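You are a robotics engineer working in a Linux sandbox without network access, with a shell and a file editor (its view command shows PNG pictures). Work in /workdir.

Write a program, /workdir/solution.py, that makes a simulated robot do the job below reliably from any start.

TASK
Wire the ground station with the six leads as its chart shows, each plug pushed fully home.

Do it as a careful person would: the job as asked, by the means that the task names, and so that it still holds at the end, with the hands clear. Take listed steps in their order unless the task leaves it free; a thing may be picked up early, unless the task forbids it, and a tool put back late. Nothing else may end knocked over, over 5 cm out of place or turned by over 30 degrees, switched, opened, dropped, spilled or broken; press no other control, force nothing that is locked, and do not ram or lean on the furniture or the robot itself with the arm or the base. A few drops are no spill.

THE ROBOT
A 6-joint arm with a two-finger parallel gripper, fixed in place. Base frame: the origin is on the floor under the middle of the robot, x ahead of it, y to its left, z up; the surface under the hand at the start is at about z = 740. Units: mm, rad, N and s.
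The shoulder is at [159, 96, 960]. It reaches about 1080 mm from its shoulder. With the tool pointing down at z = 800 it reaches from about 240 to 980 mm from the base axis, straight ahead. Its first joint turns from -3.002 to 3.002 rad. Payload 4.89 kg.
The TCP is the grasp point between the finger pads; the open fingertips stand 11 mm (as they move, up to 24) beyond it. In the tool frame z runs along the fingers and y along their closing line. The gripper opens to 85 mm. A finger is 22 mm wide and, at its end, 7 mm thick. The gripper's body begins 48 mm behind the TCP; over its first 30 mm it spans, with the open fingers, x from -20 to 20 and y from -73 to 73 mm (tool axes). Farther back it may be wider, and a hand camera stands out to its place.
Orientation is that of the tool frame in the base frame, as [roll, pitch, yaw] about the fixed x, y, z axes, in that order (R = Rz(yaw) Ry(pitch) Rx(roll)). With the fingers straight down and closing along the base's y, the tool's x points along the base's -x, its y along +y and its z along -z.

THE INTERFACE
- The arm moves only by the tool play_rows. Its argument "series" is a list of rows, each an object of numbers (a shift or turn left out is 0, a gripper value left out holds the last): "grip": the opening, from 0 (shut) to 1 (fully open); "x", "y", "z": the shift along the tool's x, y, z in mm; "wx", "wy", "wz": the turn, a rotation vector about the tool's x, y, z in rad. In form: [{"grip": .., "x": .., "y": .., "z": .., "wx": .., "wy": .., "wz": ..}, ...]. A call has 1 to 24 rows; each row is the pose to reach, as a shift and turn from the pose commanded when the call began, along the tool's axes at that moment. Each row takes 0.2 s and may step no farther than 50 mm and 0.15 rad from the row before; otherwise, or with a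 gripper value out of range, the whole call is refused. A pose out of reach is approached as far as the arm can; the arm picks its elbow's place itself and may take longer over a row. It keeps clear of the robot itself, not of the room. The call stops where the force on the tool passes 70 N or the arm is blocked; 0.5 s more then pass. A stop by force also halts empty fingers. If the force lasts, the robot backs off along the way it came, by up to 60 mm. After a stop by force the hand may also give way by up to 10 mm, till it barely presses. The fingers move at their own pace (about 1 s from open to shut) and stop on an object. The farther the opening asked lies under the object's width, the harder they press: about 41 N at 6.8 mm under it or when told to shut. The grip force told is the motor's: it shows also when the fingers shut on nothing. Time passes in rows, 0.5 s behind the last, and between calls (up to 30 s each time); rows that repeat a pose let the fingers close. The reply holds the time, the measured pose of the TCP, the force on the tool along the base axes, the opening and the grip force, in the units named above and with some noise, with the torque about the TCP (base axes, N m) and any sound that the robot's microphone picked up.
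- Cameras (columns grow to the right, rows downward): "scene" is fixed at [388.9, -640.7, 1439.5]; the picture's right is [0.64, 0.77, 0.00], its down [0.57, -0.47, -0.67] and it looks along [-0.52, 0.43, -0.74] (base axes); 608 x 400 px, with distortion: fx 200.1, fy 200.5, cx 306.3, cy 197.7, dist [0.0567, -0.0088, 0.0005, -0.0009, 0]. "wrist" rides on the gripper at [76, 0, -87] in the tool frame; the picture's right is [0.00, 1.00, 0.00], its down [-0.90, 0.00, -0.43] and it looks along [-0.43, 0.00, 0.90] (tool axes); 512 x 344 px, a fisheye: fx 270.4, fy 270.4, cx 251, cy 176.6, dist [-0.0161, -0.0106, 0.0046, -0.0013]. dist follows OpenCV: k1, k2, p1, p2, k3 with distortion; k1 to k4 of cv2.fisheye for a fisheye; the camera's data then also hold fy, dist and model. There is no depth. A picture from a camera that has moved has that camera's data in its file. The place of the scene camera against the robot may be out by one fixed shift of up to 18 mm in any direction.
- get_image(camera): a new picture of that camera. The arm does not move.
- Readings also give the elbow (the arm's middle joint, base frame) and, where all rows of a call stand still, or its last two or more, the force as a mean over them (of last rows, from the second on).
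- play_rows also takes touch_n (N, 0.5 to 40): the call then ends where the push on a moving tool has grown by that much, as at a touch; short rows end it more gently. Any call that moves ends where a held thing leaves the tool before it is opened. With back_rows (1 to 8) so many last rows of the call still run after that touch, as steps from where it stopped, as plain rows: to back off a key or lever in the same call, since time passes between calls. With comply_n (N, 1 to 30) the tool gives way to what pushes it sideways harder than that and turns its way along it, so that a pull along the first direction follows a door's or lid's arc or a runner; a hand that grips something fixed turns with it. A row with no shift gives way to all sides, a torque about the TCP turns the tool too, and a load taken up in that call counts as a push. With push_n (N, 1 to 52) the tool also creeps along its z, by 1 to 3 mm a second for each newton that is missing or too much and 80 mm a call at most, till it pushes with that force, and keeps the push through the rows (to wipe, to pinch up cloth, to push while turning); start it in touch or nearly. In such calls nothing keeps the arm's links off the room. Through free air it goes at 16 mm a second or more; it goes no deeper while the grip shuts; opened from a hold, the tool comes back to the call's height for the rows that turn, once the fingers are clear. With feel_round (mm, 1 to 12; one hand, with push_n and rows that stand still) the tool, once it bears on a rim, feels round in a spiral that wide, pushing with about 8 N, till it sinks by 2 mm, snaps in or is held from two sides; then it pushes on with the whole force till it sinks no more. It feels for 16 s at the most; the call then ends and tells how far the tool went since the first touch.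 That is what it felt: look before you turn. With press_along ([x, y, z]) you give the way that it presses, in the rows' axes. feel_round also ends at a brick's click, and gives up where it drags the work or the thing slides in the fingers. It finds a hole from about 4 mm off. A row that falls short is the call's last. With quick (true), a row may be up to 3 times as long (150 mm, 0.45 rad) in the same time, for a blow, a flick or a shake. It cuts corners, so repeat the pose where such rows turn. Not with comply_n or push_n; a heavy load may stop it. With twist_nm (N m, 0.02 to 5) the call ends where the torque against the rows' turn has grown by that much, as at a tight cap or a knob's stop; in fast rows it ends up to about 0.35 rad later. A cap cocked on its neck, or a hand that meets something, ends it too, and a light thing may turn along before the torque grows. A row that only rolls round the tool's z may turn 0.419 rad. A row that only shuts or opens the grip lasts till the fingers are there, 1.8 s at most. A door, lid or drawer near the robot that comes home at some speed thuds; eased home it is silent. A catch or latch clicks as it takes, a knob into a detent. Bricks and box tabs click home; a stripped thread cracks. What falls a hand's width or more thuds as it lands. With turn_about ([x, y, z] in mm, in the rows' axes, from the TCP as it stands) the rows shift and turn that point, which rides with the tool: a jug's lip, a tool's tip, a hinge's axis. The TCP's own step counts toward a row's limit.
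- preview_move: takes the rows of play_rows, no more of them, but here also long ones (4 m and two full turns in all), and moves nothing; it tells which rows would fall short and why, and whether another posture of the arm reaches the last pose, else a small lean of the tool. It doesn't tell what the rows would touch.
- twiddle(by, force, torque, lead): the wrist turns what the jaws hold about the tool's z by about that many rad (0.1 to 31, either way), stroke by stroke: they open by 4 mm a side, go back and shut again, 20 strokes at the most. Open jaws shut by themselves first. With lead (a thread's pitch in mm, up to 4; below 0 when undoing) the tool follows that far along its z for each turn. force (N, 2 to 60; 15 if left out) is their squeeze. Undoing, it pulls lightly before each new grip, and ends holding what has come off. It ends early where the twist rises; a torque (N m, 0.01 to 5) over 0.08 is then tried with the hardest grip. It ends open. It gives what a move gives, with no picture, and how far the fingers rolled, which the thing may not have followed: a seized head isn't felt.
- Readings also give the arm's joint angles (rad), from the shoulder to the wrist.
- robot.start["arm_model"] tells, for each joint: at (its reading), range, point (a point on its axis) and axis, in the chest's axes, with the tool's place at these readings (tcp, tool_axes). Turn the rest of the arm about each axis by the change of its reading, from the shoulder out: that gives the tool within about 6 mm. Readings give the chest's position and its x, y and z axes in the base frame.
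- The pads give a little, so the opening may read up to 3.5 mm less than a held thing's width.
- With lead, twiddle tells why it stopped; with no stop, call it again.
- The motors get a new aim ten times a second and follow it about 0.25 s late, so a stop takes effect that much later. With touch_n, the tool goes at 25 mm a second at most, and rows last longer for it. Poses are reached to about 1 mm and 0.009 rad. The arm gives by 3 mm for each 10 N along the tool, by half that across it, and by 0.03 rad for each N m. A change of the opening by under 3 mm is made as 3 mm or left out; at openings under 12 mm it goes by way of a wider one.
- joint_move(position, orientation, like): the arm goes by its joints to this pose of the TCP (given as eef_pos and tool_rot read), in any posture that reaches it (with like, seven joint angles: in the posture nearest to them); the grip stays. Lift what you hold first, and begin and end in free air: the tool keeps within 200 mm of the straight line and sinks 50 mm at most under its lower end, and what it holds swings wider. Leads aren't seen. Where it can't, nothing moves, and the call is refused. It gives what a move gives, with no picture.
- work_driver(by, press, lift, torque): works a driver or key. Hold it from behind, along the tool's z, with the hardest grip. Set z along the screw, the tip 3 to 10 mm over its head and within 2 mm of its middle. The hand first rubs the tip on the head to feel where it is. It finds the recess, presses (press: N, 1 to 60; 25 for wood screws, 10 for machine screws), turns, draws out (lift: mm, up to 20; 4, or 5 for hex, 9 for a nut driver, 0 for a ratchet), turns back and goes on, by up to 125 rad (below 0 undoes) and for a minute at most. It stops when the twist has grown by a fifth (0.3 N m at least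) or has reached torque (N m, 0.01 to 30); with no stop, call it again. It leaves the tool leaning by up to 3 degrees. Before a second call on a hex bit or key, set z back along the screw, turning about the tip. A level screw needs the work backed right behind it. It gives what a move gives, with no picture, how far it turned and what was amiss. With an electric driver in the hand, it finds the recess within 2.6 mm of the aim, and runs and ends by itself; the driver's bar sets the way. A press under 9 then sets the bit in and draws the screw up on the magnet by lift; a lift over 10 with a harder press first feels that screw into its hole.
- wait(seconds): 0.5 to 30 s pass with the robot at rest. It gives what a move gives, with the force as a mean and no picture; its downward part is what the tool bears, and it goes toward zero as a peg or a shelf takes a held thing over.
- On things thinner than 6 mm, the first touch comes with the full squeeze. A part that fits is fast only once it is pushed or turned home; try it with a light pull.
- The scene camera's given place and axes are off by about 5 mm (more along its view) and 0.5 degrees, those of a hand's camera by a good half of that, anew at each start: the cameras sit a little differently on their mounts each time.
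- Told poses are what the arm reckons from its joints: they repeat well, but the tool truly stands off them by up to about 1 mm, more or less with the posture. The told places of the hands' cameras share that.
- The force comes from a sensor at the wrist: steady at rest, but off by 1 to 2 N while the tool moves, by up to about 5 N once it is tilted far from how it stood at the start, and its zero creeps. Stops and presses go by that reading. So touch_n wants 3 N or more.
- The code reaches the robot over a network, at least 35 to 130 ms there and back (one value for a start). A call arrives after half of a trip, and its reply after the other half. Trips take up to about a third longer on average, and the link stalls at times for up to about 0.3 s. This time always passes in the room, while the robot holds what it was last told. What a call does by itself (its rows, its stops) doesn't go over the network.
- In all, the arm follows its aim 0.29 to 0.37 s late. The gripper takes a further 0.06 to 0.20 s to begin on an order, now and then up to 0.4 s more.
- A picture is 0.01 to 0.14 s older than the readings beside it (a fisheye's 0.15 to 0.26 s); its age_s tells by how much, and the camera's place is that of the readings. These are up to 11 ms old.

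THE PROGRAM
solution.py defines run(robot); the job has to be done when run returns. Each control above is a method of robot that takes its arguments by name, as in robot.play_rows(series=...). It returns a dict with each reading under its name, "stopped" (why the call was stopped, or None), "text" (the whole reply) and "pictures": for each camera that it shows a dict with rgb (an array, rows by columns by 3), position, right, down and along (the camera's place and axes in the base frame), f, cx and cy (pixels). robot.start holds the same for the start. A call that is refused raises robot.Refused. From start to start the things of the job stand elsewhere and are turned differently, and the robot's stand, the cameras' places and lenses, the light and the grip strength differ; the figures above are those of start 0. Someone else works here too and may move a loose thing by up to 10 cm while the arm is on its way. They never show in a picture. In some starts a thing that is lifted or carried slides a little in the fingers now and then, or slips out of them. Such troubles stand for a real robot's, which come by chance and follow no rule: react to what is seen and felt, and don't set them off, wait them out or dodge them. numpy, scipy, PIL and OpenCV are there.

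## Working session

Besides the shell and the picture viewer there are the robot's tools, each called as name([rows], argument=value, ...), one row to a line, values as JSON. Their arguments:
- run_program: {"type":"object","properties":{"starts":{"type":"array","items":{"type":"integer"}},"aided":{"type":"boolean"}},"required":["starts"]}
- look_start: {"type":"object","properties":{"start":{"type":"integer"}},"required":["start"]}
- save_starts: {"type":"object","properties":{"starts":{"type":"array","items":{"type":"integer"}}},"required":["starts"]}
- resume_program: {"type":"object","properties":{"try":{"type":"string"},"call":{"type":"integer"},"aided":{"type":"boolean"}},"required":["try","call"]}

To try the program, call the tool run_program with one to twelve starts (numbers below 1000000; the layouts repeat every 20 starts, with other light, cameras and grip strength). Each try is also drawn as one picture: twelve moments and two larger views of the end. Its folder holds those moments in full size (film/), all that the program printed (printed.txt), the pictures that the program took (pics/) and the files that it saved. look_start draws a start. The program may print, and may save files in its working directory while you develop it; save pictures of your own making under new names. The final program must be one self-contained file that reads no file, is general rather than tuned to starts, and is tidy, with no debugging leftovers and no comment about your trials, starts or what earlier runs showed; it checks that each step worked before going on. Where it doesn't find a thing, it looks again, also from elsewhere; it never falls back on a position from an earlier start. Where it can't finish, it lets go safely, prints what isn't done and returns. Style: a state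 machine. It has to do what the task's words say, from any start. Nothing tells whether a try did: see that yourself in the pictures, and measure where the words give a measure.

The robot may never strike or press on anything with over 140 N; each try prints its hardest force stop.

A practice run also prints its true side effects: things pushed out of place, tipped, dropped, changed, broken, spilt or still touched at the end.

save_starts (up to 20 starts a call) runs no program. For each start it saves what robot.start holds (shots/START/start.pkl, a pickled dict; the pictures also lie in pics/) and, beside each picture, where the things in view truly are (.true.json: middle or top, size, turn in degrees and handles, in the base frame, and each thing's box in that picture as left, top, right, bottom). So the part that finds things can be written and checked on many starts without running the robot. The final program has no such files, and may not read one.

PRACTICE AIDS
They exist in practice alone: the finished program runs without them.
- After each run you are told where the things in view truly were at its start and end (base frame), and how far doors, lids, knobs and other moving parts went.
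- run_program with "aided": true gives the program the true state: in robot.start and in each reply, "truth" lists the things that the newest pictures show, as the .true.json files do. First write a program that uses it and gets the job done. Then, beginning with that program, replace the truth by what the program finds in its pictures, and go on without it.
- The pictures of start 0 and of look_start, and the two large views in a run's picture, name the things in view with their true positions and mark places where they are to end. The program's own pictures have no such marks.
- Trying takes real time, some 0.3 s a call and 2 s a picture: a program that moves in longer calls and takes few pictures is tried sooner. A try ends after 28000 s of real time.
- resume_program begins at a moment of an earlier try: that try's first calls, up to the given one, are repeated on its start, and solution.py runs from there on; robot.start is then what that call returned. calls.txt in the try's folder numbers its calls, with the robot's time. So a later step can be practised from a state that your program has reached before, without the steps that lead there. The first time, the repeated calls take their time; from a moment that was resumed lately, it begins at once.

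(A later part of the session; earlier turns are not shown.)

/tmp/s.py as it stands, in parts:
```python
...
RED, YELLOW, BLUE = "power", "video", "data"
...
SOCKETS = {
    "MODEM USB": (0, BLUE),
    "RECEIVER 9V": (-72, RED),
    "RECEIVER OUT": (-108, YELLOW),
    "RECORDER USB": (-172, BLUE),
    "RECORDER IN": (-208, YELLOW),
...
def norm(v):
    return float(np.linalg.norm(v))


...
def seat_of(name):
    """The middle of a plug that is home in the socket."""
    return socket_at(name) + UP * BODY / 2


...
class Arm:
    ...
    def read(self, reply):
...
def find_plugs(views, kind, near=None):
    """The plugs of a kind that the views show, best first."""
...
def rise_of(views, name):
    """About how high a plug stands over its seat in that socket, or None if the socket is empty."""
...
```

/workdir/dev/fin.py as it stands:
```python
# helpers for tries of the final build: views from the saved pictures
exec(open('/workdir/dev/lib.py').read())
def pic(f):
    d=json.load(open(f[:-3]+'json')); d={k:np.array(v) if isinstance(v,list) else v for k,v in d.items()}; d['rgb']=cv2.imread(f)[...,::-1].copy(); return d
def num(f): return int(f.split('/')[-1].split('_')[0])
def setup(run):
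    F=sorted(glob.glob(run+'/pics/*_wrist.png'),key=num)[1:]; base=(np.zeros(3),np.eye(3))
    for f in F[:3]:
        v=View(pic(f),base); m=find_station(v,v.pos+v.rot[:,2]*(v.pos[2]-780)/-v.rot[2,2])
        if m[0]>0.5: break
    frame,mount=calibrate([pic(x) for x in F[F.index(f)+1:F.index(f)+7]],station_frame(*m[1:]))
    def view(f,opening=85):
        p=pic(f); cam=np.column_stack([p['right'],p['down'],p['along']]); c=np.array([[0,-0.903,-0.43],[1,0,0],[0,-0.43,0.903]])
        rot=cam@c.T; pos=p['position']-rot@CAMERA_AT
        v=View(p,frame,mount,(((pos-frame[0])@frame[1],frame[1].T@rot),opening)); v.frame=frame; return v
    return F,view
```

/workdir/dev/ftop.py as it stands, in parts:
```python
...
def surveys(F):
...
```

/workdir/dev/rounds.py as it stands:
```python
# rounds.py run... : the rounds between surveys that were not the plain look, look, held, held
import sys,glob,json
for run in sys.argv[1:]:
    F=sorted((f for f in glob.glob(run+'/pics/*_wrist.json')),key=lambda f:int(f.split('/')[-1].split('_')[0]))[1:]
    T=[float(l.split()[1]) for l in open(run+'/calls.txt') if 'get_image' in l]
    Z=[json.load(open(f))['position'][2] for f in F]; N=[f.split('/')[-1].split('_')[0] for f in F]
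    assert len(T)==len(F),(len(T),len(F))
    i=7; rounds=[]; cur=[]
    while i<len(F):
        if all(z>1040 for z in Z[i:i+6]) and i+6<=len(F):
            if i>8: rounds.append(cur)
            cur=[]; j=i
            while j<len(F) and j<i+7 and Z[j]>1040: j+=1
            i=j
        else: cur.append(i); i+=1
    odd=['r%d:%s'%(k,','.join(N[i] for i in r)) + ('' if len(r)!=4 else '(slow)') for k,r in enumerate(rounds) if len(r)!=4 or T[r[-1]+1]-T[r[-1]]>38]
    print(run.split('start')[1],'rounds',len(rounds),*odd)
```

View /workdir/view/a.png

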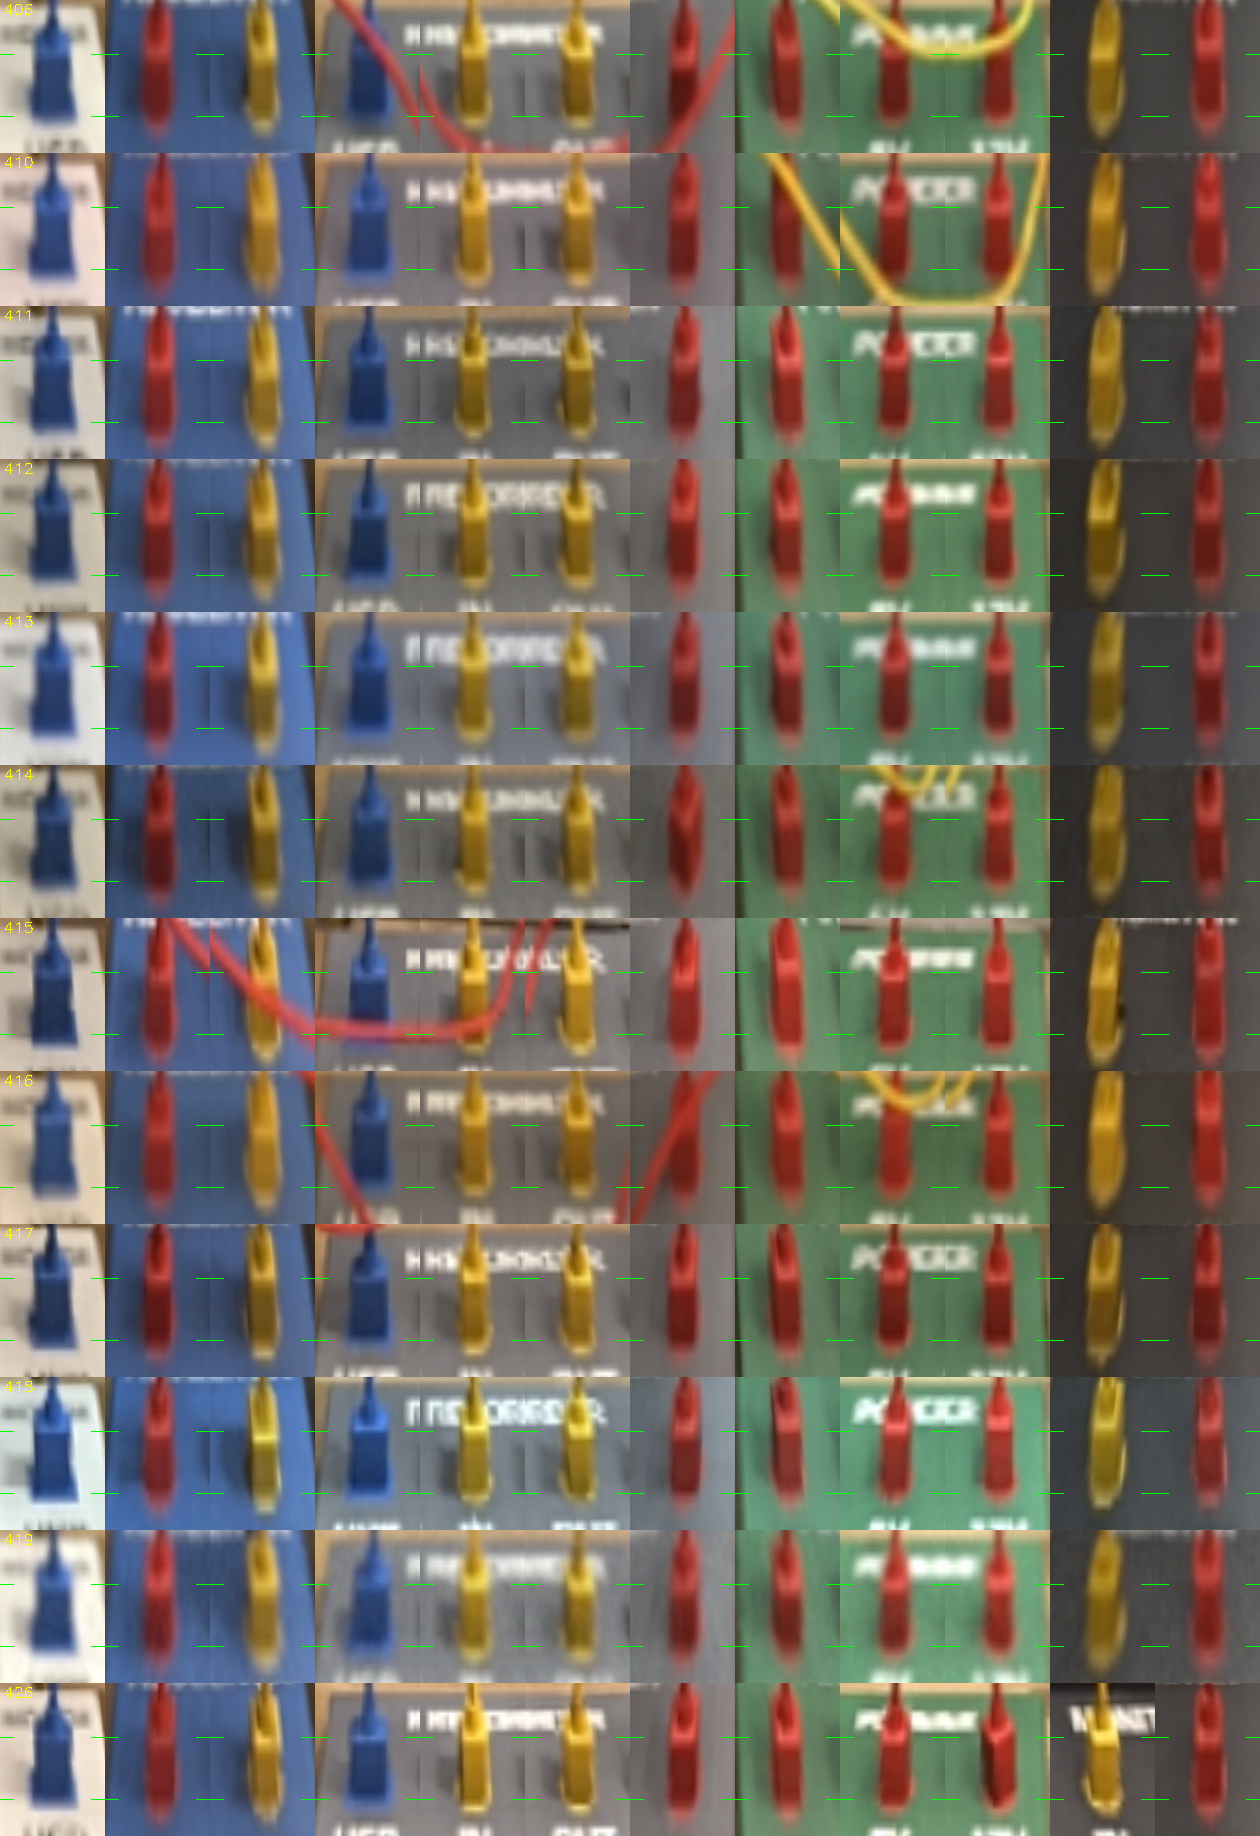

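```bash
cd /workdir && python3 dev/ftop.py runs/047_start415 8 9 10 runs/047_start426 5 8 9 runs/047_start406 9 10 11 && python3 - <<'EOF'
import cv2,glob,numpy as np
top=cv2.imread('view/a.png'); top=cv2.resize(top,None,fx=0.8,fy=0.8,interpolation=cv2.INTER_AREA); ims=[]
for s,n in ((415,565),(415,572),(415,696),(415,703),(426,466),(426,472)):
    im=cv2.imread(f'runs/047_start{s}/pics/{n:03d}_wrist.png')[70:290,140:365].copy(); cv2.putText(im,f'{s} {n}',(3,14),0,0.5,(0,255,255),1); ims.append(im)
r=np.hstack(ims); cv2.imwrite('view/a.png',np.vstack([top[:,:r.shape[1]],r[:,:top.shape[1]]]))
EOF
```

```text
(no output)
```

View /workdir/view/a.png

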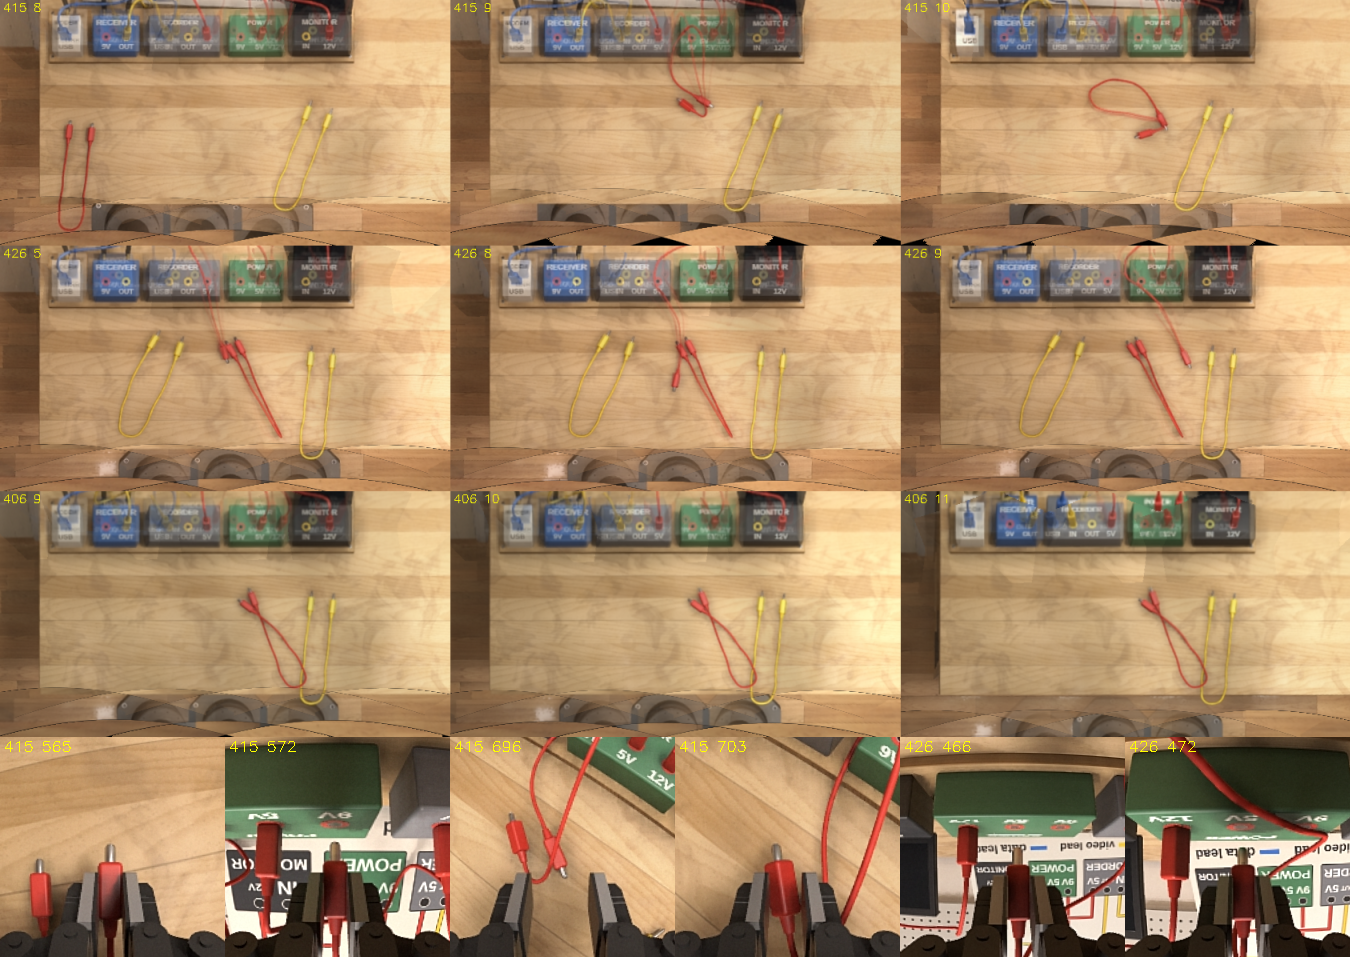

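run_program(starts=[400,401,402,403,404,405,407,408,409,31415,271826,654321])

```text
start 400: the program ran to its end; ended at 1036 s after 724 calls; force stops 0; side effects: none; picture: runs/048_start400/film.png
truly, at the start (base frame, mm): power lead middle [472.0, -188.0, 743.0]; power plug middle [583.0, -222.0, 746.0], turned 62.0 degrees; power plug middle [562.0, -261.0, 746.0], turned 62.0 degrees; power lead middle [273.0, -443.0, 743.0]; power plug middle [382.0, -473.0, 746.0], turned 70.0 degrees; power plug middle [367.0, -515.0, 746.0], turned 70.0 degrees; power lead middle [175.0, -444.0, 743.0]; power plug middle [284.0, -483.0, 746.0], turned 59.0 degrees; power plug middle [262.0, -521.0, 746.0], turned 59.0 degrees; video lead middle [349.0, -299.0, 743.0]; video plug middle [433.0, -381.0, 746.0], turned 35.0 degrees; video plug middle [397.0, -407.0, 746.0], turned 35.0 degrees; video lead middle [101.0, -528.0, 743.0]; video plug middle [207.0, -581.0, 746.0], turned 53.0 degrees; video plug middle [180.0, -616.0, 746.0], turned 53.0 degrees; data lead middle [424.0, -258.0, 742.0]
truly, at the end (base frame, mm): power lead middle [517.0, -456.0, 869.0]; power plug middle [607.0, -359.0, 797.0], turned 45.0 degrees; power plug middle [420.0, -546.0, 797.0], turned -134.0 degrees; power lead middle [468.0, -588.0, 813.0]; power plug middle [462.0, -503.0, 797.0], turned -45.0 degrees; power plug middle [396.0, -570.0, 797.0], turned -135.0 degrees; power lead middle [380.0, -682.0, 847.0]; power plug middle [372.0, -594.0, 797.0], turned -44.0 degrees; power plug middle [291.0, -675.0, 797.0], turned -135.0 degrees; video lead middle [591.0, -413.0, 838.0]; video plug middle [581.0, -385.0, 795.0], turned 45.0 degrees;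 video plug middle [510.0, -456.0, 795.0], turned -135.0 degrees; video lead middle [402.0, -585.0, 852.0]; video plug middle [321.0, -645.0, 794.0], turned -134.0 degrees; video plug middle [486.0, -479.0, 795.0], turned 45.0 degrees; data lead middle [609.0, -415.0, 819.0]
All six leads are plugged in.

start 401: the program ran to its end; ended at 3882 s after 2516 calls; force stops 0; side effects: none; picture: runs/048_start401/film.png
truly, at the start (base frame, mm): power lead middle [559.0, -223.0, 743.0]; power plug middle [662.0, -277.0, 746.0], turned 51.0 degrees; power plug middle [634.0, -311.0, 746.0], turned 51.0 degrees; power lead middle [354.0, -399.0, 744.0]; power plug middle [421.0, -496.0, 746.0], turned 24.0 degrees; power plug middle [379.0, -510.0, 746.0], turned 26.0 degrees; power lead middle [226.0, -450.0, 743.0]; power plug middle [319.0, -520.0, 746.0], turned 42.0 degrees; power plug middle [287.0, -549.0, 746.0], turned 42.0 degrees; video lead middle [369.0, -353.0, 743.0]; video plug middle [485.0, -379.0, 746.0], turned 67.0 degrees; video plug middle [467.0, -419.0, 746.0], turned 67.0 degrees; video lead middle [208.0, -522.0, 743.0]; video plug middle [287.0, -610.0, 746.0], turned 31.0 degrees; video plug middle [249.0, -633.0, 746.0], turned 31.0 degrees; data lead middle [458.0, -250.0, 742.0]
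truly, at the end (base frame, mm): power lead middle [559.0, -223.0, 743.0]; power plug middle [662.0, -277.0, 746.0], turned 51.0 degrees; power plug middle [634.0, -311.0, 746.0], turned 51.0 degrees; power lead middle [415.0, -693.0, 824.0]; power plug middle [407.0, -629.0, 797.0], turned -44.0 degrees; power plug middle [326.0, -711.0, 799.0], turned -139.0 degrees; power lead middle [547.0, -511.0, 836.0]; power plug middle [456.0, -582.0, 797.0], turned -135.0 degrees; power plug middle [642.0, -394.0, 797.0], turned -135.0 degrees; video lead middle [614.0, -471.0, 804.0]; video plug middle [617.0, -420.0, 795.0], turned -135.0 degrees; video plug middle [546.0, -491.0, 795.0], turned -135.0 degrees; video lead middle [475.0, -633.0, 854.0]; video plug middle [522.0, -515.0, 795.0], turned 45.0 degrees; data lead middle [628.0, -461.0, 836.0]; data plug middle [571.0, -465.0, 797.0], turned -135.0 degrees
Not plugged in: RECORDER 5V, POWER 5V

start 402: the program ran to its end; ended at 987 s after 709 calls; force stops 0; side effects: none; picture: runs/048_start402/film.png
truly, at the start (base frame, mm): power lead middle [718.0, -121.0, 743.0]; power plug middle [801.0, -201.0, 746.0], turned 35.0 degrees; power plug middle [765.0, -227.0, 746.0], turned 35.0 degrees; power lead middle [493.0, -434.0, 743.0]; power plug middle [601.0, -476.0, 746.0], turned 58.0 degrees; power plug middle [578.0, -514.0, 746.0], turned 58.0 degrees; power lead middle [350.0, -451.0, 744.0]; power plug middle [465.0, -459.0, 746.0], turned 75.0 degrees; power plug middle [456.0, -494.0, 746.0], turned 79.0 degrees; video lead middle [527.0, -372.0, 743.0]; video plug middle [642.0, -397.0, 746.0], turned 67.0 degrees; video plug middle [625.0, -438.0, 746.0], turned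 67.0 degrees; video lead middle [350.0, -501.0, 744.0]; video plug middle [415.0, -598.0, 746.0], turned 23.0 degrees; video plug middle [375.0, -618.0, 746.0], turned 23.0 degrees; data lead middle [632.0, -281.0, 742.0]
truly, at the end (base frame, mm): power lead middle [745.0, -470.0, 869.0]; power plug middle [819.0, -359.0, 797.0], turned -45.0 degrees; power plug middle [632.0, -546.0, 797.0], turned -135.0 degrees; power lead middle [689.0, -582.0, 812.0]; power plug middle [675.0, -503.0, 797.0], turned 46.0 degrees; power plug middle [608.0, -570.0, 797.0], turned -136.0 degrees; power lead middle [592.0, -673.0, 847.0]; power plug middle [583.0, -593.0, 797.0], turned -44.0 degrees; power plug middle [503.0, -675.0, 797.0], turned -135.0 degrees; video lead middle [803.0, -424.0, 825.0]; video plug middle [723.0, -455.0, 795.0], turned -135.0 degrees; video plug middle [793.0, -385.0, 795.0], turned -136.0 degrees; video lead middle [619.0, -587.0, 835.0]; video plug middle [533.0, -645.0, 795.0], turned -135.0 degrees; video plug middle [698.0, -479.0, 795.0], turned -135.0 degrees; data lead middle [823.0, -416.0, 823.0]
All six leads are plugged in.

start 403: the program ran to its end; ended at 1056 s after 715 calls; force stops 0; side effects: none; picture: runs/048_start403/film.png
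truly, at the start (base frame, mm): power lead middle [542.0, -127.0, 743.0]; power plug middle [636.0, -195.0, 746.0], turned 43.0 degrees; power plug middle [604.0, -225.0, 746.0], turned 43.0 degrees; power lead middle [388.0, -398.0, 743.0]; power plug middle [467.0, -482.0, 746.0], turned 32.0 degrees; power plug middle [430.0, -506.0, 746.0], turned 32.0 degrees; power lead middle [248.0, -406.0, 742.0]; power plug middle [347.0, -467.0, 746.0], turned 47.0 degrees; power plug middle [317.0, -499.0, 746.0], turned 47.0 degrees; video lead middle [458.0, -321.0, 743.0]; video plug middle [549.0, -402.0, 746.0], turned 26.0 degrees; video plug middle [509.0, -421.0, 746.0], turned 26.0 degrees; video lead middle [229.0, -552.0, 743.0]; video plug middle [306.0, -641.0, 746.0], turned 30.0 degrees; video plug middle [268.0, -663.0, 746.0], turned 30.0 degrees; data lead middle [442.0, -238.0, 742.0]
truly, at the end (base frame, mm): power lead middle [574.0, -446.0, 815.0]; power plug middle [677.0, -359.0, 797.0], turned -136.0 degrees; power plug middle [491.0, -546.0, 797.0], turned -135.0 degrees; power lead middle [548.0, -583.0, 814.0]; power plug middle [533.0, -504.0, 797.0], turned 45.0 degrees; power plug middle [467.0, -570.0, 797.0], turned -135.0 degrees; power lead middle [455.0, -660.0, 844.0]; power plug middle [443.0, -594.0, 797.0], turned -45.0 degrees; power plug middle [362.0, -675.0, 797.0], turned -135.0 degrees; video lead middle [671.0, -408.0, 826.0]; video plug middle [581.0, -455.0, 795.0], turned -134.0 degrees; video plug middle [652.0, -385.0, 795.0], turned -135.0 degrees; video lead middle [481.0, -585.0, 833.0]; video plug middle [557.0, -479.0, 795.0], turned -137.0 degrees; data lead middle [684.0, -417.0, 830.0]; data plug middle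 [728.0, -308.0, 797.0], turned -136.0 degrees
All six leads are plugged in.

start 404: the program ran to its end; ended at 1027 s after 718 calls; force stops 0; side effects: none; picture: runs/048_start404/film.png
truly, at the start (base frame, mm): power lead middle [477.0, -188.0, 743.0]; power plug middle [582.0, -237.0, 746.0], turned 54.0 degrees; power plug middle [556.0, -273.0, 746.0], turned 54.0 degrees; power lead middle [265.0, -341.0, 743.0]; power plug middle [360.0, -407.0, 746.0], turned 45.0 degrees; power plug middle [329.0, -438.0, 746.0], turned 45.0 degrees; power lead middle [257.0, -412.0, 743.0]; power plug middle [332.0, -504.0, 746.0], turned 14.0 degrees; power plug middle [289.0, -515.0, 746.0], turned 14.0 degrees; video lead middle [315.0, -394.0, 744.0]; video plug middle [415.0, -455.0, 746.0], turned 46.0 degrees; video plug middle [384.0, -486.0, 746.0], turned 46.0 degrees; video lead middle [131.0, -464.0, 743.0]; video plug middle [190.0, -567.0, 746.0], turned 19.0 degrees; video plug middle [148.0, -581.0, 746.0], turned 19.0 degrees; data lead middle [377.0, -327.0, 742.0]
truly, at the end (base frame, mm): power lead middle [526.0, -466.0, 869.0]; power plug middle [607.0, -359.0, 797.0], turned 45.0 degrees; power plug middle [420.0, -546.0, 797.0], turned -135.0 degrees; power lead middle [481.0, -580.0, 818.0]; power plug middle [462.0, -503.0, 797.0], turned 45.0 degrees; power plug middle [396.0, -570.0, 797.0], turned -136.0 degrees; power lead middle [374.0, -679.0, 849.0]; power plug middle [371.0, -593.0, 797.0], turned -45.0 degrees; power plug middle [291.0, -675.0, 797.0], turned -135.0 degrees; video lead middle [589.0, -428.0, 823.0]; video plug middle [511.0, -455.0, 795.0], turned -134.0 degrees; video plug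 middle [581.0, -384.0, 795.0], turned -135.0 degrees; video lead middle [441.0, -602.0, 854.0]; video plug middle [321.0, -645.0, 794.0], turned -135.0 degrees; video plug middle [486.0, -479.0, 794.0], turned -134.0 degrees; data lead middle [610.0, -415.0, 820.0]
All six leads are plugged in.

start 405: the program ran to its end; ended at 971 s after 709 calls; force stops 0; side effects: none; picture: runs/048_start405/film.png
truly, at the start (base frame, mm): power lead middle [692.0, -103.0, 738.0]; power plug middle [733.0, -212.0, 746.0], turned 10.0 degrees; power plug middle [689.0, -219.0, 746.0], turned 10.0 degrees; power lead middle [461.0, -381.0, 743.0]; power plug middle [554.0, -451.0, 746.0], turned 42.0 degrees; power plug middle [521.0, -480.0, 746.0], turned 42.0 degrees; power lead middle [383.0, -395.0, 743.0]; power plug middle [458.0, -483.0, 746.0], turned 30.0 degrees; power plug middle [420.0, -504.0, 746.0], turned 30.0 degrees; video lead middle [517.0, -260.0, 744.0]; video plug middle [598.0, -350.0, 746.0], turned 33.0 degrees; video plug middle [557.0, -370.0, 746.0], turned 31.0 degrees; video lead middle [227.0, -514.0, 743.0]; video plug middle [328.0, -574.0, 746.0], turned 49.0 degrees; video plug middle [299.0, -607.0, 746.0], turned 49.0 degrees; data lead middle [558.0, -265.0, 744.0]
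truly, at the end (base frame, mm): power lead middle [651.0, -447.0, 869.0]; power plug middle [748.0, -359.0, 797.0], turned 45.0 degrees; power plug middle [562.0, -546.0, 797.0], turned -135.0 degrees; power lead middle [620.0, -583.0, 815.0]; power plug middle [604.0, -503.0, 797.0], turned 45.0 degrees; power plug middle [537.0, -570.0, 797.0], turned -135.0 degrees; power lead middle [527.0, -654.0, 824.0]; power plug middle [513.0, -594.0, 797.0], turned -1.0 degrees; power plug middle [433.0, -675.0, 797.0], turned -135.0 degrees; video lead middle [740.0, -412.0, 825.0]; video plug middle [652.0, -455.0, 795.0], turned -135.0 degrees; video plug middle [723.0, -385.0, 795.0], turned -135.0 degrees; video lead middle [551.0, -585.0, 832.0]; video plug middle [462.0, -645.0, 795.0], turned -135.0 degrees; video plug middle [628.0, -479.0, 795.0], turned -135.0 degrees; data lead middle [785.0, -382.0, 818.0]
All six leads are plugged in.

start 407: the program ran to its end; ended at 1028 s after 734 calls; force stops 0; side effects: none; picture: runs/048_start407/film.png
truly, at the start (base frame, mm): power lead middle [546.0, -300.0, 743.0]; power plug middle [656.0, -340.0, 746.0], turned 59.0 degrees; power plug middle [633.0, -377.0, 746.0], turned 59.0 degrees; power lead middle [389.0, -468.0, 743.0]; power plug middle [451.0, -566.0, 746.0], turned 21.0 degrees; power plug middle [409.0, -581.0, 746.0], turned 22.0 degrees; power lead middle [241.0, -518.0, 743.0]; power plug middle [329.0, -594.0, 746.0], turned 38.0 degrees; power plug middle [294.0, -621.0, 746.0], turned 38.0 degrees; video lead middle [386.0, -398.0, 744.0]; video plug middle [481.0, -454.0, 746.0], turned 39.0 degrees; video plug middle [458.0, -502.0, 746.0], turned 45.0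 degrees; video lead middle [118.0, -586.0, 742.0]; video plug middle [215.0, -654.0, 746.0], turned 44.0 degrees; video plug middle [183.0, -685.0, 746.0], turned 44.0 degrees; data lead middle [461.0, -370.0, 742.0]
truly, at the end (base frame, mm): power lead middle [564.0, -577.0, 867.0]; power plug middle [642.0, -465.0, 797.0], turned 45.0 degrees; power plug middle [455.0, -652.0, 797.0], turned -135.0 degrees; power lead middle [513.0, -688.0, 814.0]; power plug middle [498.0, -610.0, 797.0], turned 45.0 degrees; power plug middle [431.0, -676.0, 797.0], turned -135.0 degrees; power lead middle [420.0, -766.0, 839.0]; power plug middle [407.0, -700.0, 797.0], turned -45.0 degrees; power plug middle [327.0, -781.0, 797.0], turned -135.0 degrees; video lead middle [630.0, -565.0, 816.0]; video plug middle [616.0, -491.0, 795.0], turned -45.0 degrees; video plug middle [546.0, -562.0, 795.0], turned -135.0 degrees; video lead middle [438.0, -691.0, 839.0]; video plug middle [356.0, -751.0, 794.0], turned -135.0 degrees; video plug middle [521.0, -585.0, 795.0], turned 136.0 degrees; data lead middle [647.0, -526.0, 832.0]
All six leads are plugged in.

start 408: the program ran to its end; ended at 1069 s after 739 calls; force stops 0; side effects: none; picture: runs/048_start408/film.png
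truly, at the start (base frame, mm): power lead middle [513.0, -232.0, 743.0]; power plug middle [602.0, -307.0, 746.0], turned 39.0 degrees; power plug middle [567.0, -334.0, 746.0], turned 39.0 degrees; power lead middle [275.0, -435.0, 743.0]; power plug middle [367.0, -506.0, 746.0], turned 41.0 degrees; power plug middle [333.0, -535.0, 746.0], turned 41.0 degrees; power lead middle [197.0, -533.0, 743.0]; power plug middle [305.0, -576.0, 746.0], turned 57.0 degrees; power plug middle [281.0, -613.0, 746.0], turned 57.0 degrees; video lead middle [379.0, -399.0, 743.0]; video plug middle [481.0, -459.0, 746.0], turned 49.0 degrees; video plug middle [452.0, -492.0, 746.0], turned 49.0 degrees; video lead middle [140.0, -565.0, 744.0]; video plug middle [204.0, -665.0, 746.0], turned 21.0 degrees; video plug middle [163.0, -681.0, 746.0], turned 21.0 degrees; data lead middle [370.0, -319.0, 742.0]
truly, at the end (base frame, mm): power lead middle [540.0, -550.0, 863.0]; power plug middle [607.0, -430.0, 797.0], turned 45.0 degrees; power plug middle [420.0, -617.0, 797.0], turned -135.0 degrees; power lead middle [476.0, -655.0, 814.0]; power plug middle [462.0, -574.0, 797.0], turned 44.0 degrees; power plug middle [396.0, -641.0, 797.0], turned -135.0 degrees; power lead middle [382.0, -728.0, 825.0]; power plug middle [372.0, -665.0, 797.0], turned -45.0 degrees; power plug middle [291.0, -745.0, 797.0], turned -135.0 degrees; video lead middle [599.0, -490.0, 817.0]; video plug middle [581.0, -455.0, 795.0], turned 45.0 degrees; video plug middle [511.0, -526.0, 794.0], turned -134.0 degrees; video lead middle [440.0, -674.0, 842.0]; video plug middle [321.0, -715.0, 795.0], turned -135.0 degrees; video plug middle [486.0, -550.0, 795.0], turned -176.0 degrees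; data lead middle [607.0, -482.0, 812.0]
All six leads are plugged in.

start 409: the program ran to its end; ended at 1017 s after 733 calls; force stops 0; side effects: none; picture: runs/048_start409/film.png
truly, at the start (base frame, mm): power lead middle [604.0, -92.0, 743.0]; power plug middle [716.0, -122.0, 746.0], turned 64.0 degrees; power plug middle [697.0, -161.0, 746.0], turned 64.0 degrees; power lead middle [379.0, -269.0, 743.0]; power plug middle [485.0, -316.0, 746.0], turned 55.0 degrees; power plug middle [460.0, -352.0, 746.0], turned 55.0 degrees; power lead middle [292.0, -322.0, 743.0]; power plug middle [385.0, -392.0, 746.0], turned 42.0 degrees; power plug middle [353.0, -421.0, 746.0], turned 42.0 degrees; video lead middle [440.0, -195.0, 743.0]; video plug middle [553.0, -231.0, 746.0], turned 62.0 degrees; video plug middle [532.0, -269.0, 746.0], turned 62.0 degrees; video lead middle [302.0, -411.0, 743.0]; video plug middle [384.0, -499.0, 746.0], turned 23.0 degrees; video plug middle [343.0, -516.0, 746.0], turned 23.0 degrees; data lead middle [505.0, -140.0, 742.0]
truly, at the end (base frame, mm): power lead middle [627.0, -355.0, 867.0]; power plug middle [713.0, -253.0, 797.0], turned 46.0 degrees; power plug middle [527.0, -440.0, 797.0], turned -135.0 degrees; power lead middle [583.0, -478.0, 816.0]; power plug middle [568.0, -397.0, 797.0], turned 45.0 degrees; power plug middle [502.0, -464.0, 797.0], turned -135.0 degrees; power lead middle [486.0, -535.0, 805.0]; power plug middle [478.0, -488.0, 797.0], turned 45.0 degrees; power plug middle [398.0, -569.0, 797.0], turned -136.0 degrees; video lead middle [707.0, -351.0, 857.0]; video plug middle [687.0, -278.0, 795.0], turned 45.0 degrees; video plug middle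 [617.0, -349.0, 795.0], turned -135.0 degrees; video lead middle [543.0, -490.0, 851.0]; video plug middle [592.0, -373.0, 795.0], turned -45.0 degrees; video plug middle [427.0, -539.0, 795.0], turned -134.0 degrees; data lead middle [722.0, -302.0, 824.0]
All six leads are plugged in.

start 31415: the program ran to its end; ended at 1026 s after 704 calls; force stops 0; side effects: none; picture: runs/048_start31415/film.png
truly, at the start (base frame, mm): power lead middle [450.0, -179.0, 742.0]; power plug middle [538.0, -255.0, 746.0], turned 38.0 degrees; power plug middle [503.0, -282.0, 746.0], turned 38.0 degrees; power lead middle [253.0, -401.0, 742.0]; power plug middle [360.0, -448.0, 746.0], turned 55.0 degrees; power plug middle [334.0, -484.0, 746.0], turned 55.0 degrees; power lead middle [255.0, -505.0, 743.0]; power plug middle [352.0, -569.0, 746.0], turned 46.0 degrees; power plug middle [322.0, -600.0, 746.0], turned 46.0 degrees; video lead middle [364.0, -403.0, 743.0]; video plug middle [474.0, -447.0, 746.0], turned 57.0 degrees; video plug middle [450.0, -484.0, 746.0], turned 57.0 degrees; video lead middle [161.0, -522.0, 743.0]; video plug middle [228.0, -620.0, 746.0], turned 24.0 degrees; video plug middle [188.0, -638.0, 746.0], turned 24.0 degrees; data lead middle [434.0, -297.0, 742.0]
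truly, at the end (base frame, mm): power lead middle [508.0, -519.0, 823.0]; power plug middle [607.0, -430.0, 797.0], turned -44.0 degrees; power plug middle [420.0, -617.0, 797.0], turned -135.0 degrees; power lead middle [487.0, -627.0, 831.0]; power plug middle [462.0, -574.0, 797.0], turned 45.0 degrees; power plug middle [396.0, -641.0, 797.0], turned -135.0 degrees; power lead middle [378.0, -727.0, 825.0]; power plug middle [372.0, -665.0, 797.0], turned -45.0 degrees; power plug middle [291.0, -745.0, 797.0], turned -135.0 degrees; video lead middle [591.0, -513.0, 809.0]; video plug middle [581.0, -455.0, 795.0], turned 45.0 degrees; video plug middle [510.0, -526.0, 795.0], turned -135.0 degrees; video lead middle [442.0, -671.0, 851.0]; video plug middle [321.0, -716.0, 795.0], turned -135.0 degrees; video plug middle [486.0, -550.0, 794.0], turned -136.0 degrees; data lead middle [610.0, -489.0, 822.0]
All six leads are plugged in.

start 271826: the program ran to its end; ended at 1467 s after 981 calls; force stops 0; side effects: none; picture: runs/048_start271826/film.png
truly, at the start (base frame, mm): power lead middle [630.0, -160.0, 743.0]; power plug middle [730.0, -218.0, 746.0], turned 49.0 degrees; power plug middle [702.0, -251.0, 746.0], turned 49.0 degrees; power lead middle [412.0, -429.0, 743.0]; power plug middle [527.0, -446.0, 746.0], turned 71.0 degrees; power plug middle [513.0, -488.0, 746.0], turned 70.0 degrees; power lead middle [388.0, -448.0, 745.0]; power plug middle [474.0, -525.0, 746.0], turned 40.0 degrees; power plug middle [439.0, -552.0, 746.0], turned 38.0 degrees; video lead middle [505.0, -278.0, 744.0]; video plug middle [597.0, -353.0, 746.0], turned 41.0 degrees; video plug middle [563.0, -380.0, 746.0], turned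 39.0 degrees; video lead middle [274.0, -476.0, 743.0]; video plug middle [364.0, -553.0, 746.0], turned 39.0 degrees; video plug middle [330.0, -580.0, 746.0], turned 39.0 degrees; data lead middle [519.0, -216.0, 743.0]
truly, at the end (base frame, mm): power lead middle [626.0, -578.0, 846.0]; power plug middle [604.0, -503.0, 797.0], turned 34.0 degrees; power plug middle [537.0, -570.0, 797.0], turned -134.0 degrees; power lead middle [640.0, -459.0, 819.0]; power plug middle [748.0, -359.0, 797.0], turned 45.0 degrees; power plug middle [561.0, -546.0, 797.0], turned 48.0 degrees; power lead middle [522.0, -640.0, 807.0]; power plug middle [513.0, -594.0, 797.0], turned 44.0 degrees; power plug middle [433.0, -675.0, 797.0], turned -135.0 degrees; video lead middle [739.0, -412.0, 825.0]; video plug middle [652.0, -455.0, 795.0], turned -135.0 degrees; video plug middle [723.0, -384.0, 795.0], turned -135.0 degrees; video lead middle [541.0, -582.0, 834.0]; video plug middle [462.0, -645.0, 795.0], turned -135.0 degrees; video plug middle [628.0, -479.0, 795.0], turned 45.0 degrees; data lead middle [753.0, -416.0, 822.0]
All six leads are plugged in.

start 654321: the program ran to its end; ended at 1004 s after 705 calls; force stops 0; side effects: none; picture: runs/048_start654321/film.png
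truly, at the start (base frame, mm): power lead middle [559.0, -223.0, 743.0]; power plug middle [662.0, -277.0, 746.0], turned 51.0 degrees; power plug middle [634.0, -311.0, 746.0], turned 51.0 degrees; power lead middle [354.0, -399.0, 744.0]; power plug middle [421.0, -496.0, 746.0], turned 24.0 degrees; power plug middle [379.0, -510.0, 746.0], turned 26.0 degrees; power lead middle [226.0, -450.0, 743.0]; power plug middle [319.0, -520.0, 746.0], turned 42.0 degrees; power plug middle [287.0, -549.0, 746.0], turned 42.0 degrees; video lead middle [369.0, -353.0, 743.0]; video plug middle [485.0, -379.0, 746.0], turned 67.0 degrees; video plug middle [467.0, -419.0, 746.0], turned 67.0 degrees; video lead middle [208.0, -522.0, 743.0]; video plug middle [287.0, -610.0, 746.0], turned 31.0 degrees; video plug middle [249.0, -633.0, 746.0], turned 31.0 degrees; data lead middle [458.0, -250.0, 742.0]
truly, at the end (base frame, mm): power lead middle [563.0, -504.0, 869.0]; power plug middle [642.0, -394.0, 797.0], turned 45.0 degrees; power plug middle [456.0, -582.0, 797.0], turned -135.0 degrees; power lead middle [513.0, -617.0, 815.0]; power plug middle [497.0, -538.0, 797.0], turned 46.0 degrees; power plug middle [431.0, -605.0, 797.0], turned -134.0 degrees; power lead middle [417.0, -690.0, 816.0]; power plug middle [408.0, -630.0, 797.0], turned -45.0 degrees; power plug middle [327.0, -710.0, 797.0], turned -135.0 degrees; video lead middle [630.0, -494.0, 815.0]; video plug middle [617.0, -420.0, 794.0], turned -45.0 degrees; video plug middle [546.0, -491.0, 794.0], turned -135.0 degrees; video lead middle [436.0, -620.0, 838.0]; video plug middle [522.0, -515.0, 795.0], turned 45.0 degrees; data lead middle [647.0, -455.0, 832.0]; data plug middle [693.0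, -344.0, 797.0], turned -136.0 degrees
All six leads are plugged in.
```

```bash
cd /workdir && python3 dev/rounds.py runs/048_* | cut -c1-900 && cat > dev/r401.py <<'EOF'
exec(open('/workdir/dev/ftop.py').read().split("if __name__")[0])
F,view=setup('runs/048_start401'); S=surveys(F); print(len(S))
for k in list(range(0,12))+list(range(12,len(S),6)):
    V=[view(f) for f in S[k]]
    print(k,num(S[k][0]),[p for p in find_plugs(V,RED) if all(norm(p.pos-seat_of(n))>16 for n in SOCKETS)],'mon',rise_of(V,'MONITOR 12V'),flush=True)
EOF
python3 dev/r401.py | cut -c1-330; python3 dev/ftop.py runs/048_start401 2 3 4 5 6 8 && python3 -c "
import cv2; cv2.imwrite('view/a.png',cv2.resize(cv2.imread('view/a.png'),None,fx=0.85,fy=0.85,interpolation=cv2.INTER_AREA))"
```

```text
271826 rounds 18 r5:370,373 r9:576,579 r10:619,622 r11:651,654 r12:694,697 r13:737,740 r16:892,895,901,909(slow) r17:965,968,974,978,995
31415 rounds 12
400 rounds 12
401 rounds 57 r0:061,064 r1:099,102,109,117(slow) r3:278,281 r6:429,432 r7:464,467 r8:498,501 r9:532,535 r10:566,569 r11:602,605 r12:637,640 r13:672,675 r14:710,713 r15:744,747 r16:783,786 r17:836,839 r18:869,872 r19:902,906,912,919(slow) r21:1093,1096 r22:1124,1127,1133,1137(slow) r23:1255,1258 r24:1288,1291 r25:1321,1324 r26:1354,1357 r27:1389,1392 r28:1423,1426 r29:1458,1461 r30:1493,1496 r31:1532,1535 r32:1571,1574 r33:1609,1612 r34:1648,1651 r35:1682,1685 r36:1715,1718,1724,1732(slow) r38:1847,1850 r39:1880,1883 r40:1913,1916 r41:1946,1949 r42:1979,1982 r43:2015,2018 r44:2049,2052 r45:2087,2090 r46:2122,2125 r47:2160,2163 r48:2198,2201 r49:2236,2239 r50:2273,2276 r51:2309,2312 r52:2347,2350 r53:2384,2387 r54:2426,2429 r55:2461,2464,2470,2478,2505
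402 rounds 12
403 rounds 12
404 rounds 12
405 rounds 12
407 rounds 12 r0:060,063,070,078(slow)
408 rounds 12 r10:646,649,655,663,682
409 rounds 12 r10:664,667,673,681(slow)
654321 rounds 12
58
0 30 [p(-66.1 -18.9 6.0 h6 t-0 r0 m0.91), p(-71.1 25.0 6.0 h6 t-0 r0 m0.90), p(-86.2 -299.4 6.0 h-21 t-0 r0 m0.89), p(-105.7 -338.7 6.0 h-19 t-0 r0 m0.88), p(-143.0 -432.6 6.0 h-3 t-0 r0 m0.87), p(-141.1 -388.6 6.0 h-3 t-0 r0 m0.87)] mon None
1 69 [p(-66.3 -18.9 6.0 h6 t-0 r0 m0.91), p(-71.1 24.8 6.0 h7 t-0 r0 m0.91), p(-105.8 -338.8 6.0 h-19 t-0 r0 m0.89), p(-141.1 -388.6 6.0 h-3 t-0 r0 m0.89), p(-143.5 -432.5 6.0 h-3 t-0 r0 m0.87), p(-86.6 -299.4 6.0 h-21 t-0 r0 m0.86)] mon None
2 192 [p(-66.4 -18.9 6.0 h6 t-0 r0 m0.92), p(-71.0 24.9 6.0 h6 t-0 r0 m0.91), p(-105.5 -339.0 6.0 h-19 t-0 r0 m0.89), p(-86.4 -299.5 6.0 h-21 t-0 r0 m0.88), p(-140.9 -388.7 6.0 h-3 t-0 r0 m0.88), p(-143.0 -432.7 6.0 h-3 t-0 r0 m0.88)] mon None
3 250 [p(-66.2 -18.9 6.0 h6 t-0 r0 m0.91), p(-71.1 25.0 6.0 h7 t-0 r0 m0.90), p(-86.2 -299.5 6.0 h-21 t-0 r0 m0.89), p(-105.7 -338.9 6.0 h-19 t-0 r0 m0.88), p(-143.0 -432.6 6.0 h-3 t-0 r0 m0.88), p(-141.2 -388.7 6.0 h-3 t-0 r0 m0.88)] mon None
4 287 [p(-70.8 24.9 6.0 h6 t-0 r0 m0.92), p(-66.0 -18.9 6.0 h6 t-0 r0 m0.91), p(-105.7 -338.8 6.0 h-19 t-0 r0 m0.89), p(-140.9 -388.5 6.0 h-3 t-0 r0 m0.89), p(-86.5 -299.3 6.0 h-21 t-0 r0 m0.87), p(-143.2 -432.5 6.0 h-3 t-0 r0 m0.87)] mon None
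5 350 [p(-66.3 -18.8 6.0 h6 t-0 r0 m0.92), p(-110.2 -572.0 10.1 h-161 t23 r1 m0.91), p(-71.1 24.9 6.0 h6 t-0 r0 m0.91), p(-143.3 -432.5 6.0 h-3 t-0 r0 m0.88), p(-141.1 -388.7 6.0 h-3 t-0 r0 m0.88), p(41.6 -451.1 48.7 h67 t-12 r67 m0.60)] mon -4.413492000474996
6 404 [p(-66.1 -18.9 6.0 h6 t-0 r0 m0.91), p(-71.1 24.9 6.0 h6 t-0 r0 m0.91), p(-141.0 -388.6 6.0 h-3 t-0 r0 m0.88), p(-143.3 -432.5 6.0 h-3 t-0 r0 m0.88)] mon -2.6196156384495453
7 437 [p(-66.5 -18.8 6.0 h6 t-0 r0 m0.91), p(-71.4 24.8 6.0 h6 t-0 r0 m0.90), p(-143.2 -432.6 6.0 h-3 t-0 r0 m0.90), p(-141.3 -388.6 6.0 h-3 t-0 r0 m0.87)] mon -2.960978103529044
8 471 [p(-66.3 -19.0 6.0 h6 t-0 r0 m0.91), p(-141.2 -388.6 6.0 h-3 t-0 r0 m0.89), p(-71.6 24.6 6.0 h6 t-0 r0 m0.88), p(-143.4 -432.6 6.0 h-3 t-0 r0 m0.87)] mon -0.3827602824776477
9 506 [p(-71.2 24.9 6.0 h6 t-0 r0 m0.89), p(-143.4 -432.4 6.0 h-3 t-0 r0 m0.89), p(-141.1 -388.6 6.0 h-3 t-0 r0 m0.88), p(-66.7 -18.9 6.0 h6 t-0 r0 m0.86)] mon -3.0169912367167626
10 540 [p(-71.0 24.7 6.0 h6 t-0 r0 m0.91), p(-141.3 -388.7 6.0 h-3 t-0 r0 m0.87), p(-66.5 -19.1 6.0 h6 t-0 r0 m0.87), p(-143.1 -432.7 6.0 h-3 t-0 r0 m0.86), p(21.2 -514.8 96.5 h-120 t33 r-57 m0.61)] mon -1.9624398170611244
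11 574 [p(-66.1 -18.9 6.0 h6 t-0 r0 m0.92), p(-71.0 24.9 6.0 h6 t-0 r0 m0.91), p(-143.2 -432.7 6.0 h-3 t-0 r0 m0.88), p(-141.1 -388.7 6.0 h-3 t-0 r0 m0.88)] mon -2.0954602273412846
12 610 [p(-66.3 -18.9 6.0 h6 t-0 r0 m0.91), p(-71.4 24.7 6.0 h6 t-0 r0 m0.90), p(-141.0 -388.8 6.0 h-3 t-0 r0 m0.88), p(-143.4 -432.7 6.0 h-3 t-0 r0 m0.88)] mon -2.8520384101578458
18 843 [p(-70.9 24.9 6.0 h7 t-0 r0 m0.91), p(-66.3 -19.0 6.0 h6 t-0 r0 m0.90), p(-143.1 -432.8 6.0 h-3 t-0 r0 m0.88), p(-140.9 -388.7 6.0 h-3 t-0 r0 m0.88)] mon -2.9075771921163422
24 1263 [p(-66.1 -19.0 6.0 h6 t-0 r0 m0.90), p(-71.1 24.7 6.0 h6 t-0 r0 m0.89), p(-141.1 -388.6 6.0 h-3 t-0 r0 m0.88), p(-143.4 -432.6 6.0 h-3 t-0 r0 m0.87)] mon -3.733243021488313
30 1466 [p(-71.0 24.9 6.0 h6 t-0 r0 m0.92), p(-66.0 -18.7 6.0 h6 t-0 r0 m0.92), p(-141.0 -388.7 6.0 h-3 t-0 r0 m0.89), p(-143.2 -432.8 6.0 h-3 t-0 r0 m0.87)] mon -2.1079103924999885
36 1690 [p(-66.4 -19.0 6.0 h6 t-0 r0 m0.91), p(-71.1 24.8 6.0 h6 t-0 r0 m0.89), p(-141.0 -388.8 6.0 h-3 t-0 r0 m0.88), p(-143.3 -432.7 6.0 h-3 t-0 r0 m0.88)] mon -3.0134611150166677
42 1953 [p(-66.5 -19.1 6.0 h6 t-0 r0 m0.90), p(-141.1 -388.7 6.0 h-3 t-0 r0 m0.89), p(-143.2 -432.7 6.0 h-3 t-0 r0 m0.88), p(-71.7 24.7 6.0 h6 t-0 r0 m0.88)] mon -3.2078818273930594
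48 2168 [p(-66.2 -18.8 6.0 h6 t-0 r0 m0.91), p(-71.4 24.8 6.0 h6 t-0 r0 m0.89), p(-141.1 -388.6 6.0 h-3 t-0 r0 m0.88), p(-143.5 -432.7 6.0 h-3 t-0 r0 m0.88)] mon -2.548370613811066
54 2401 [p(-71.3 24.9 6.0 h6 t-0 r0 m0.90), p(-66.3 -18.9 6.0 h6 t-0 r0 m0.90), p(-143.3 -432.5 6.0 h-3 t-0 r0 m0.88), p(-145.4 -361.9 6.0 h1 t-0 r0 m0.87)] mon -2.9906022480143477
```

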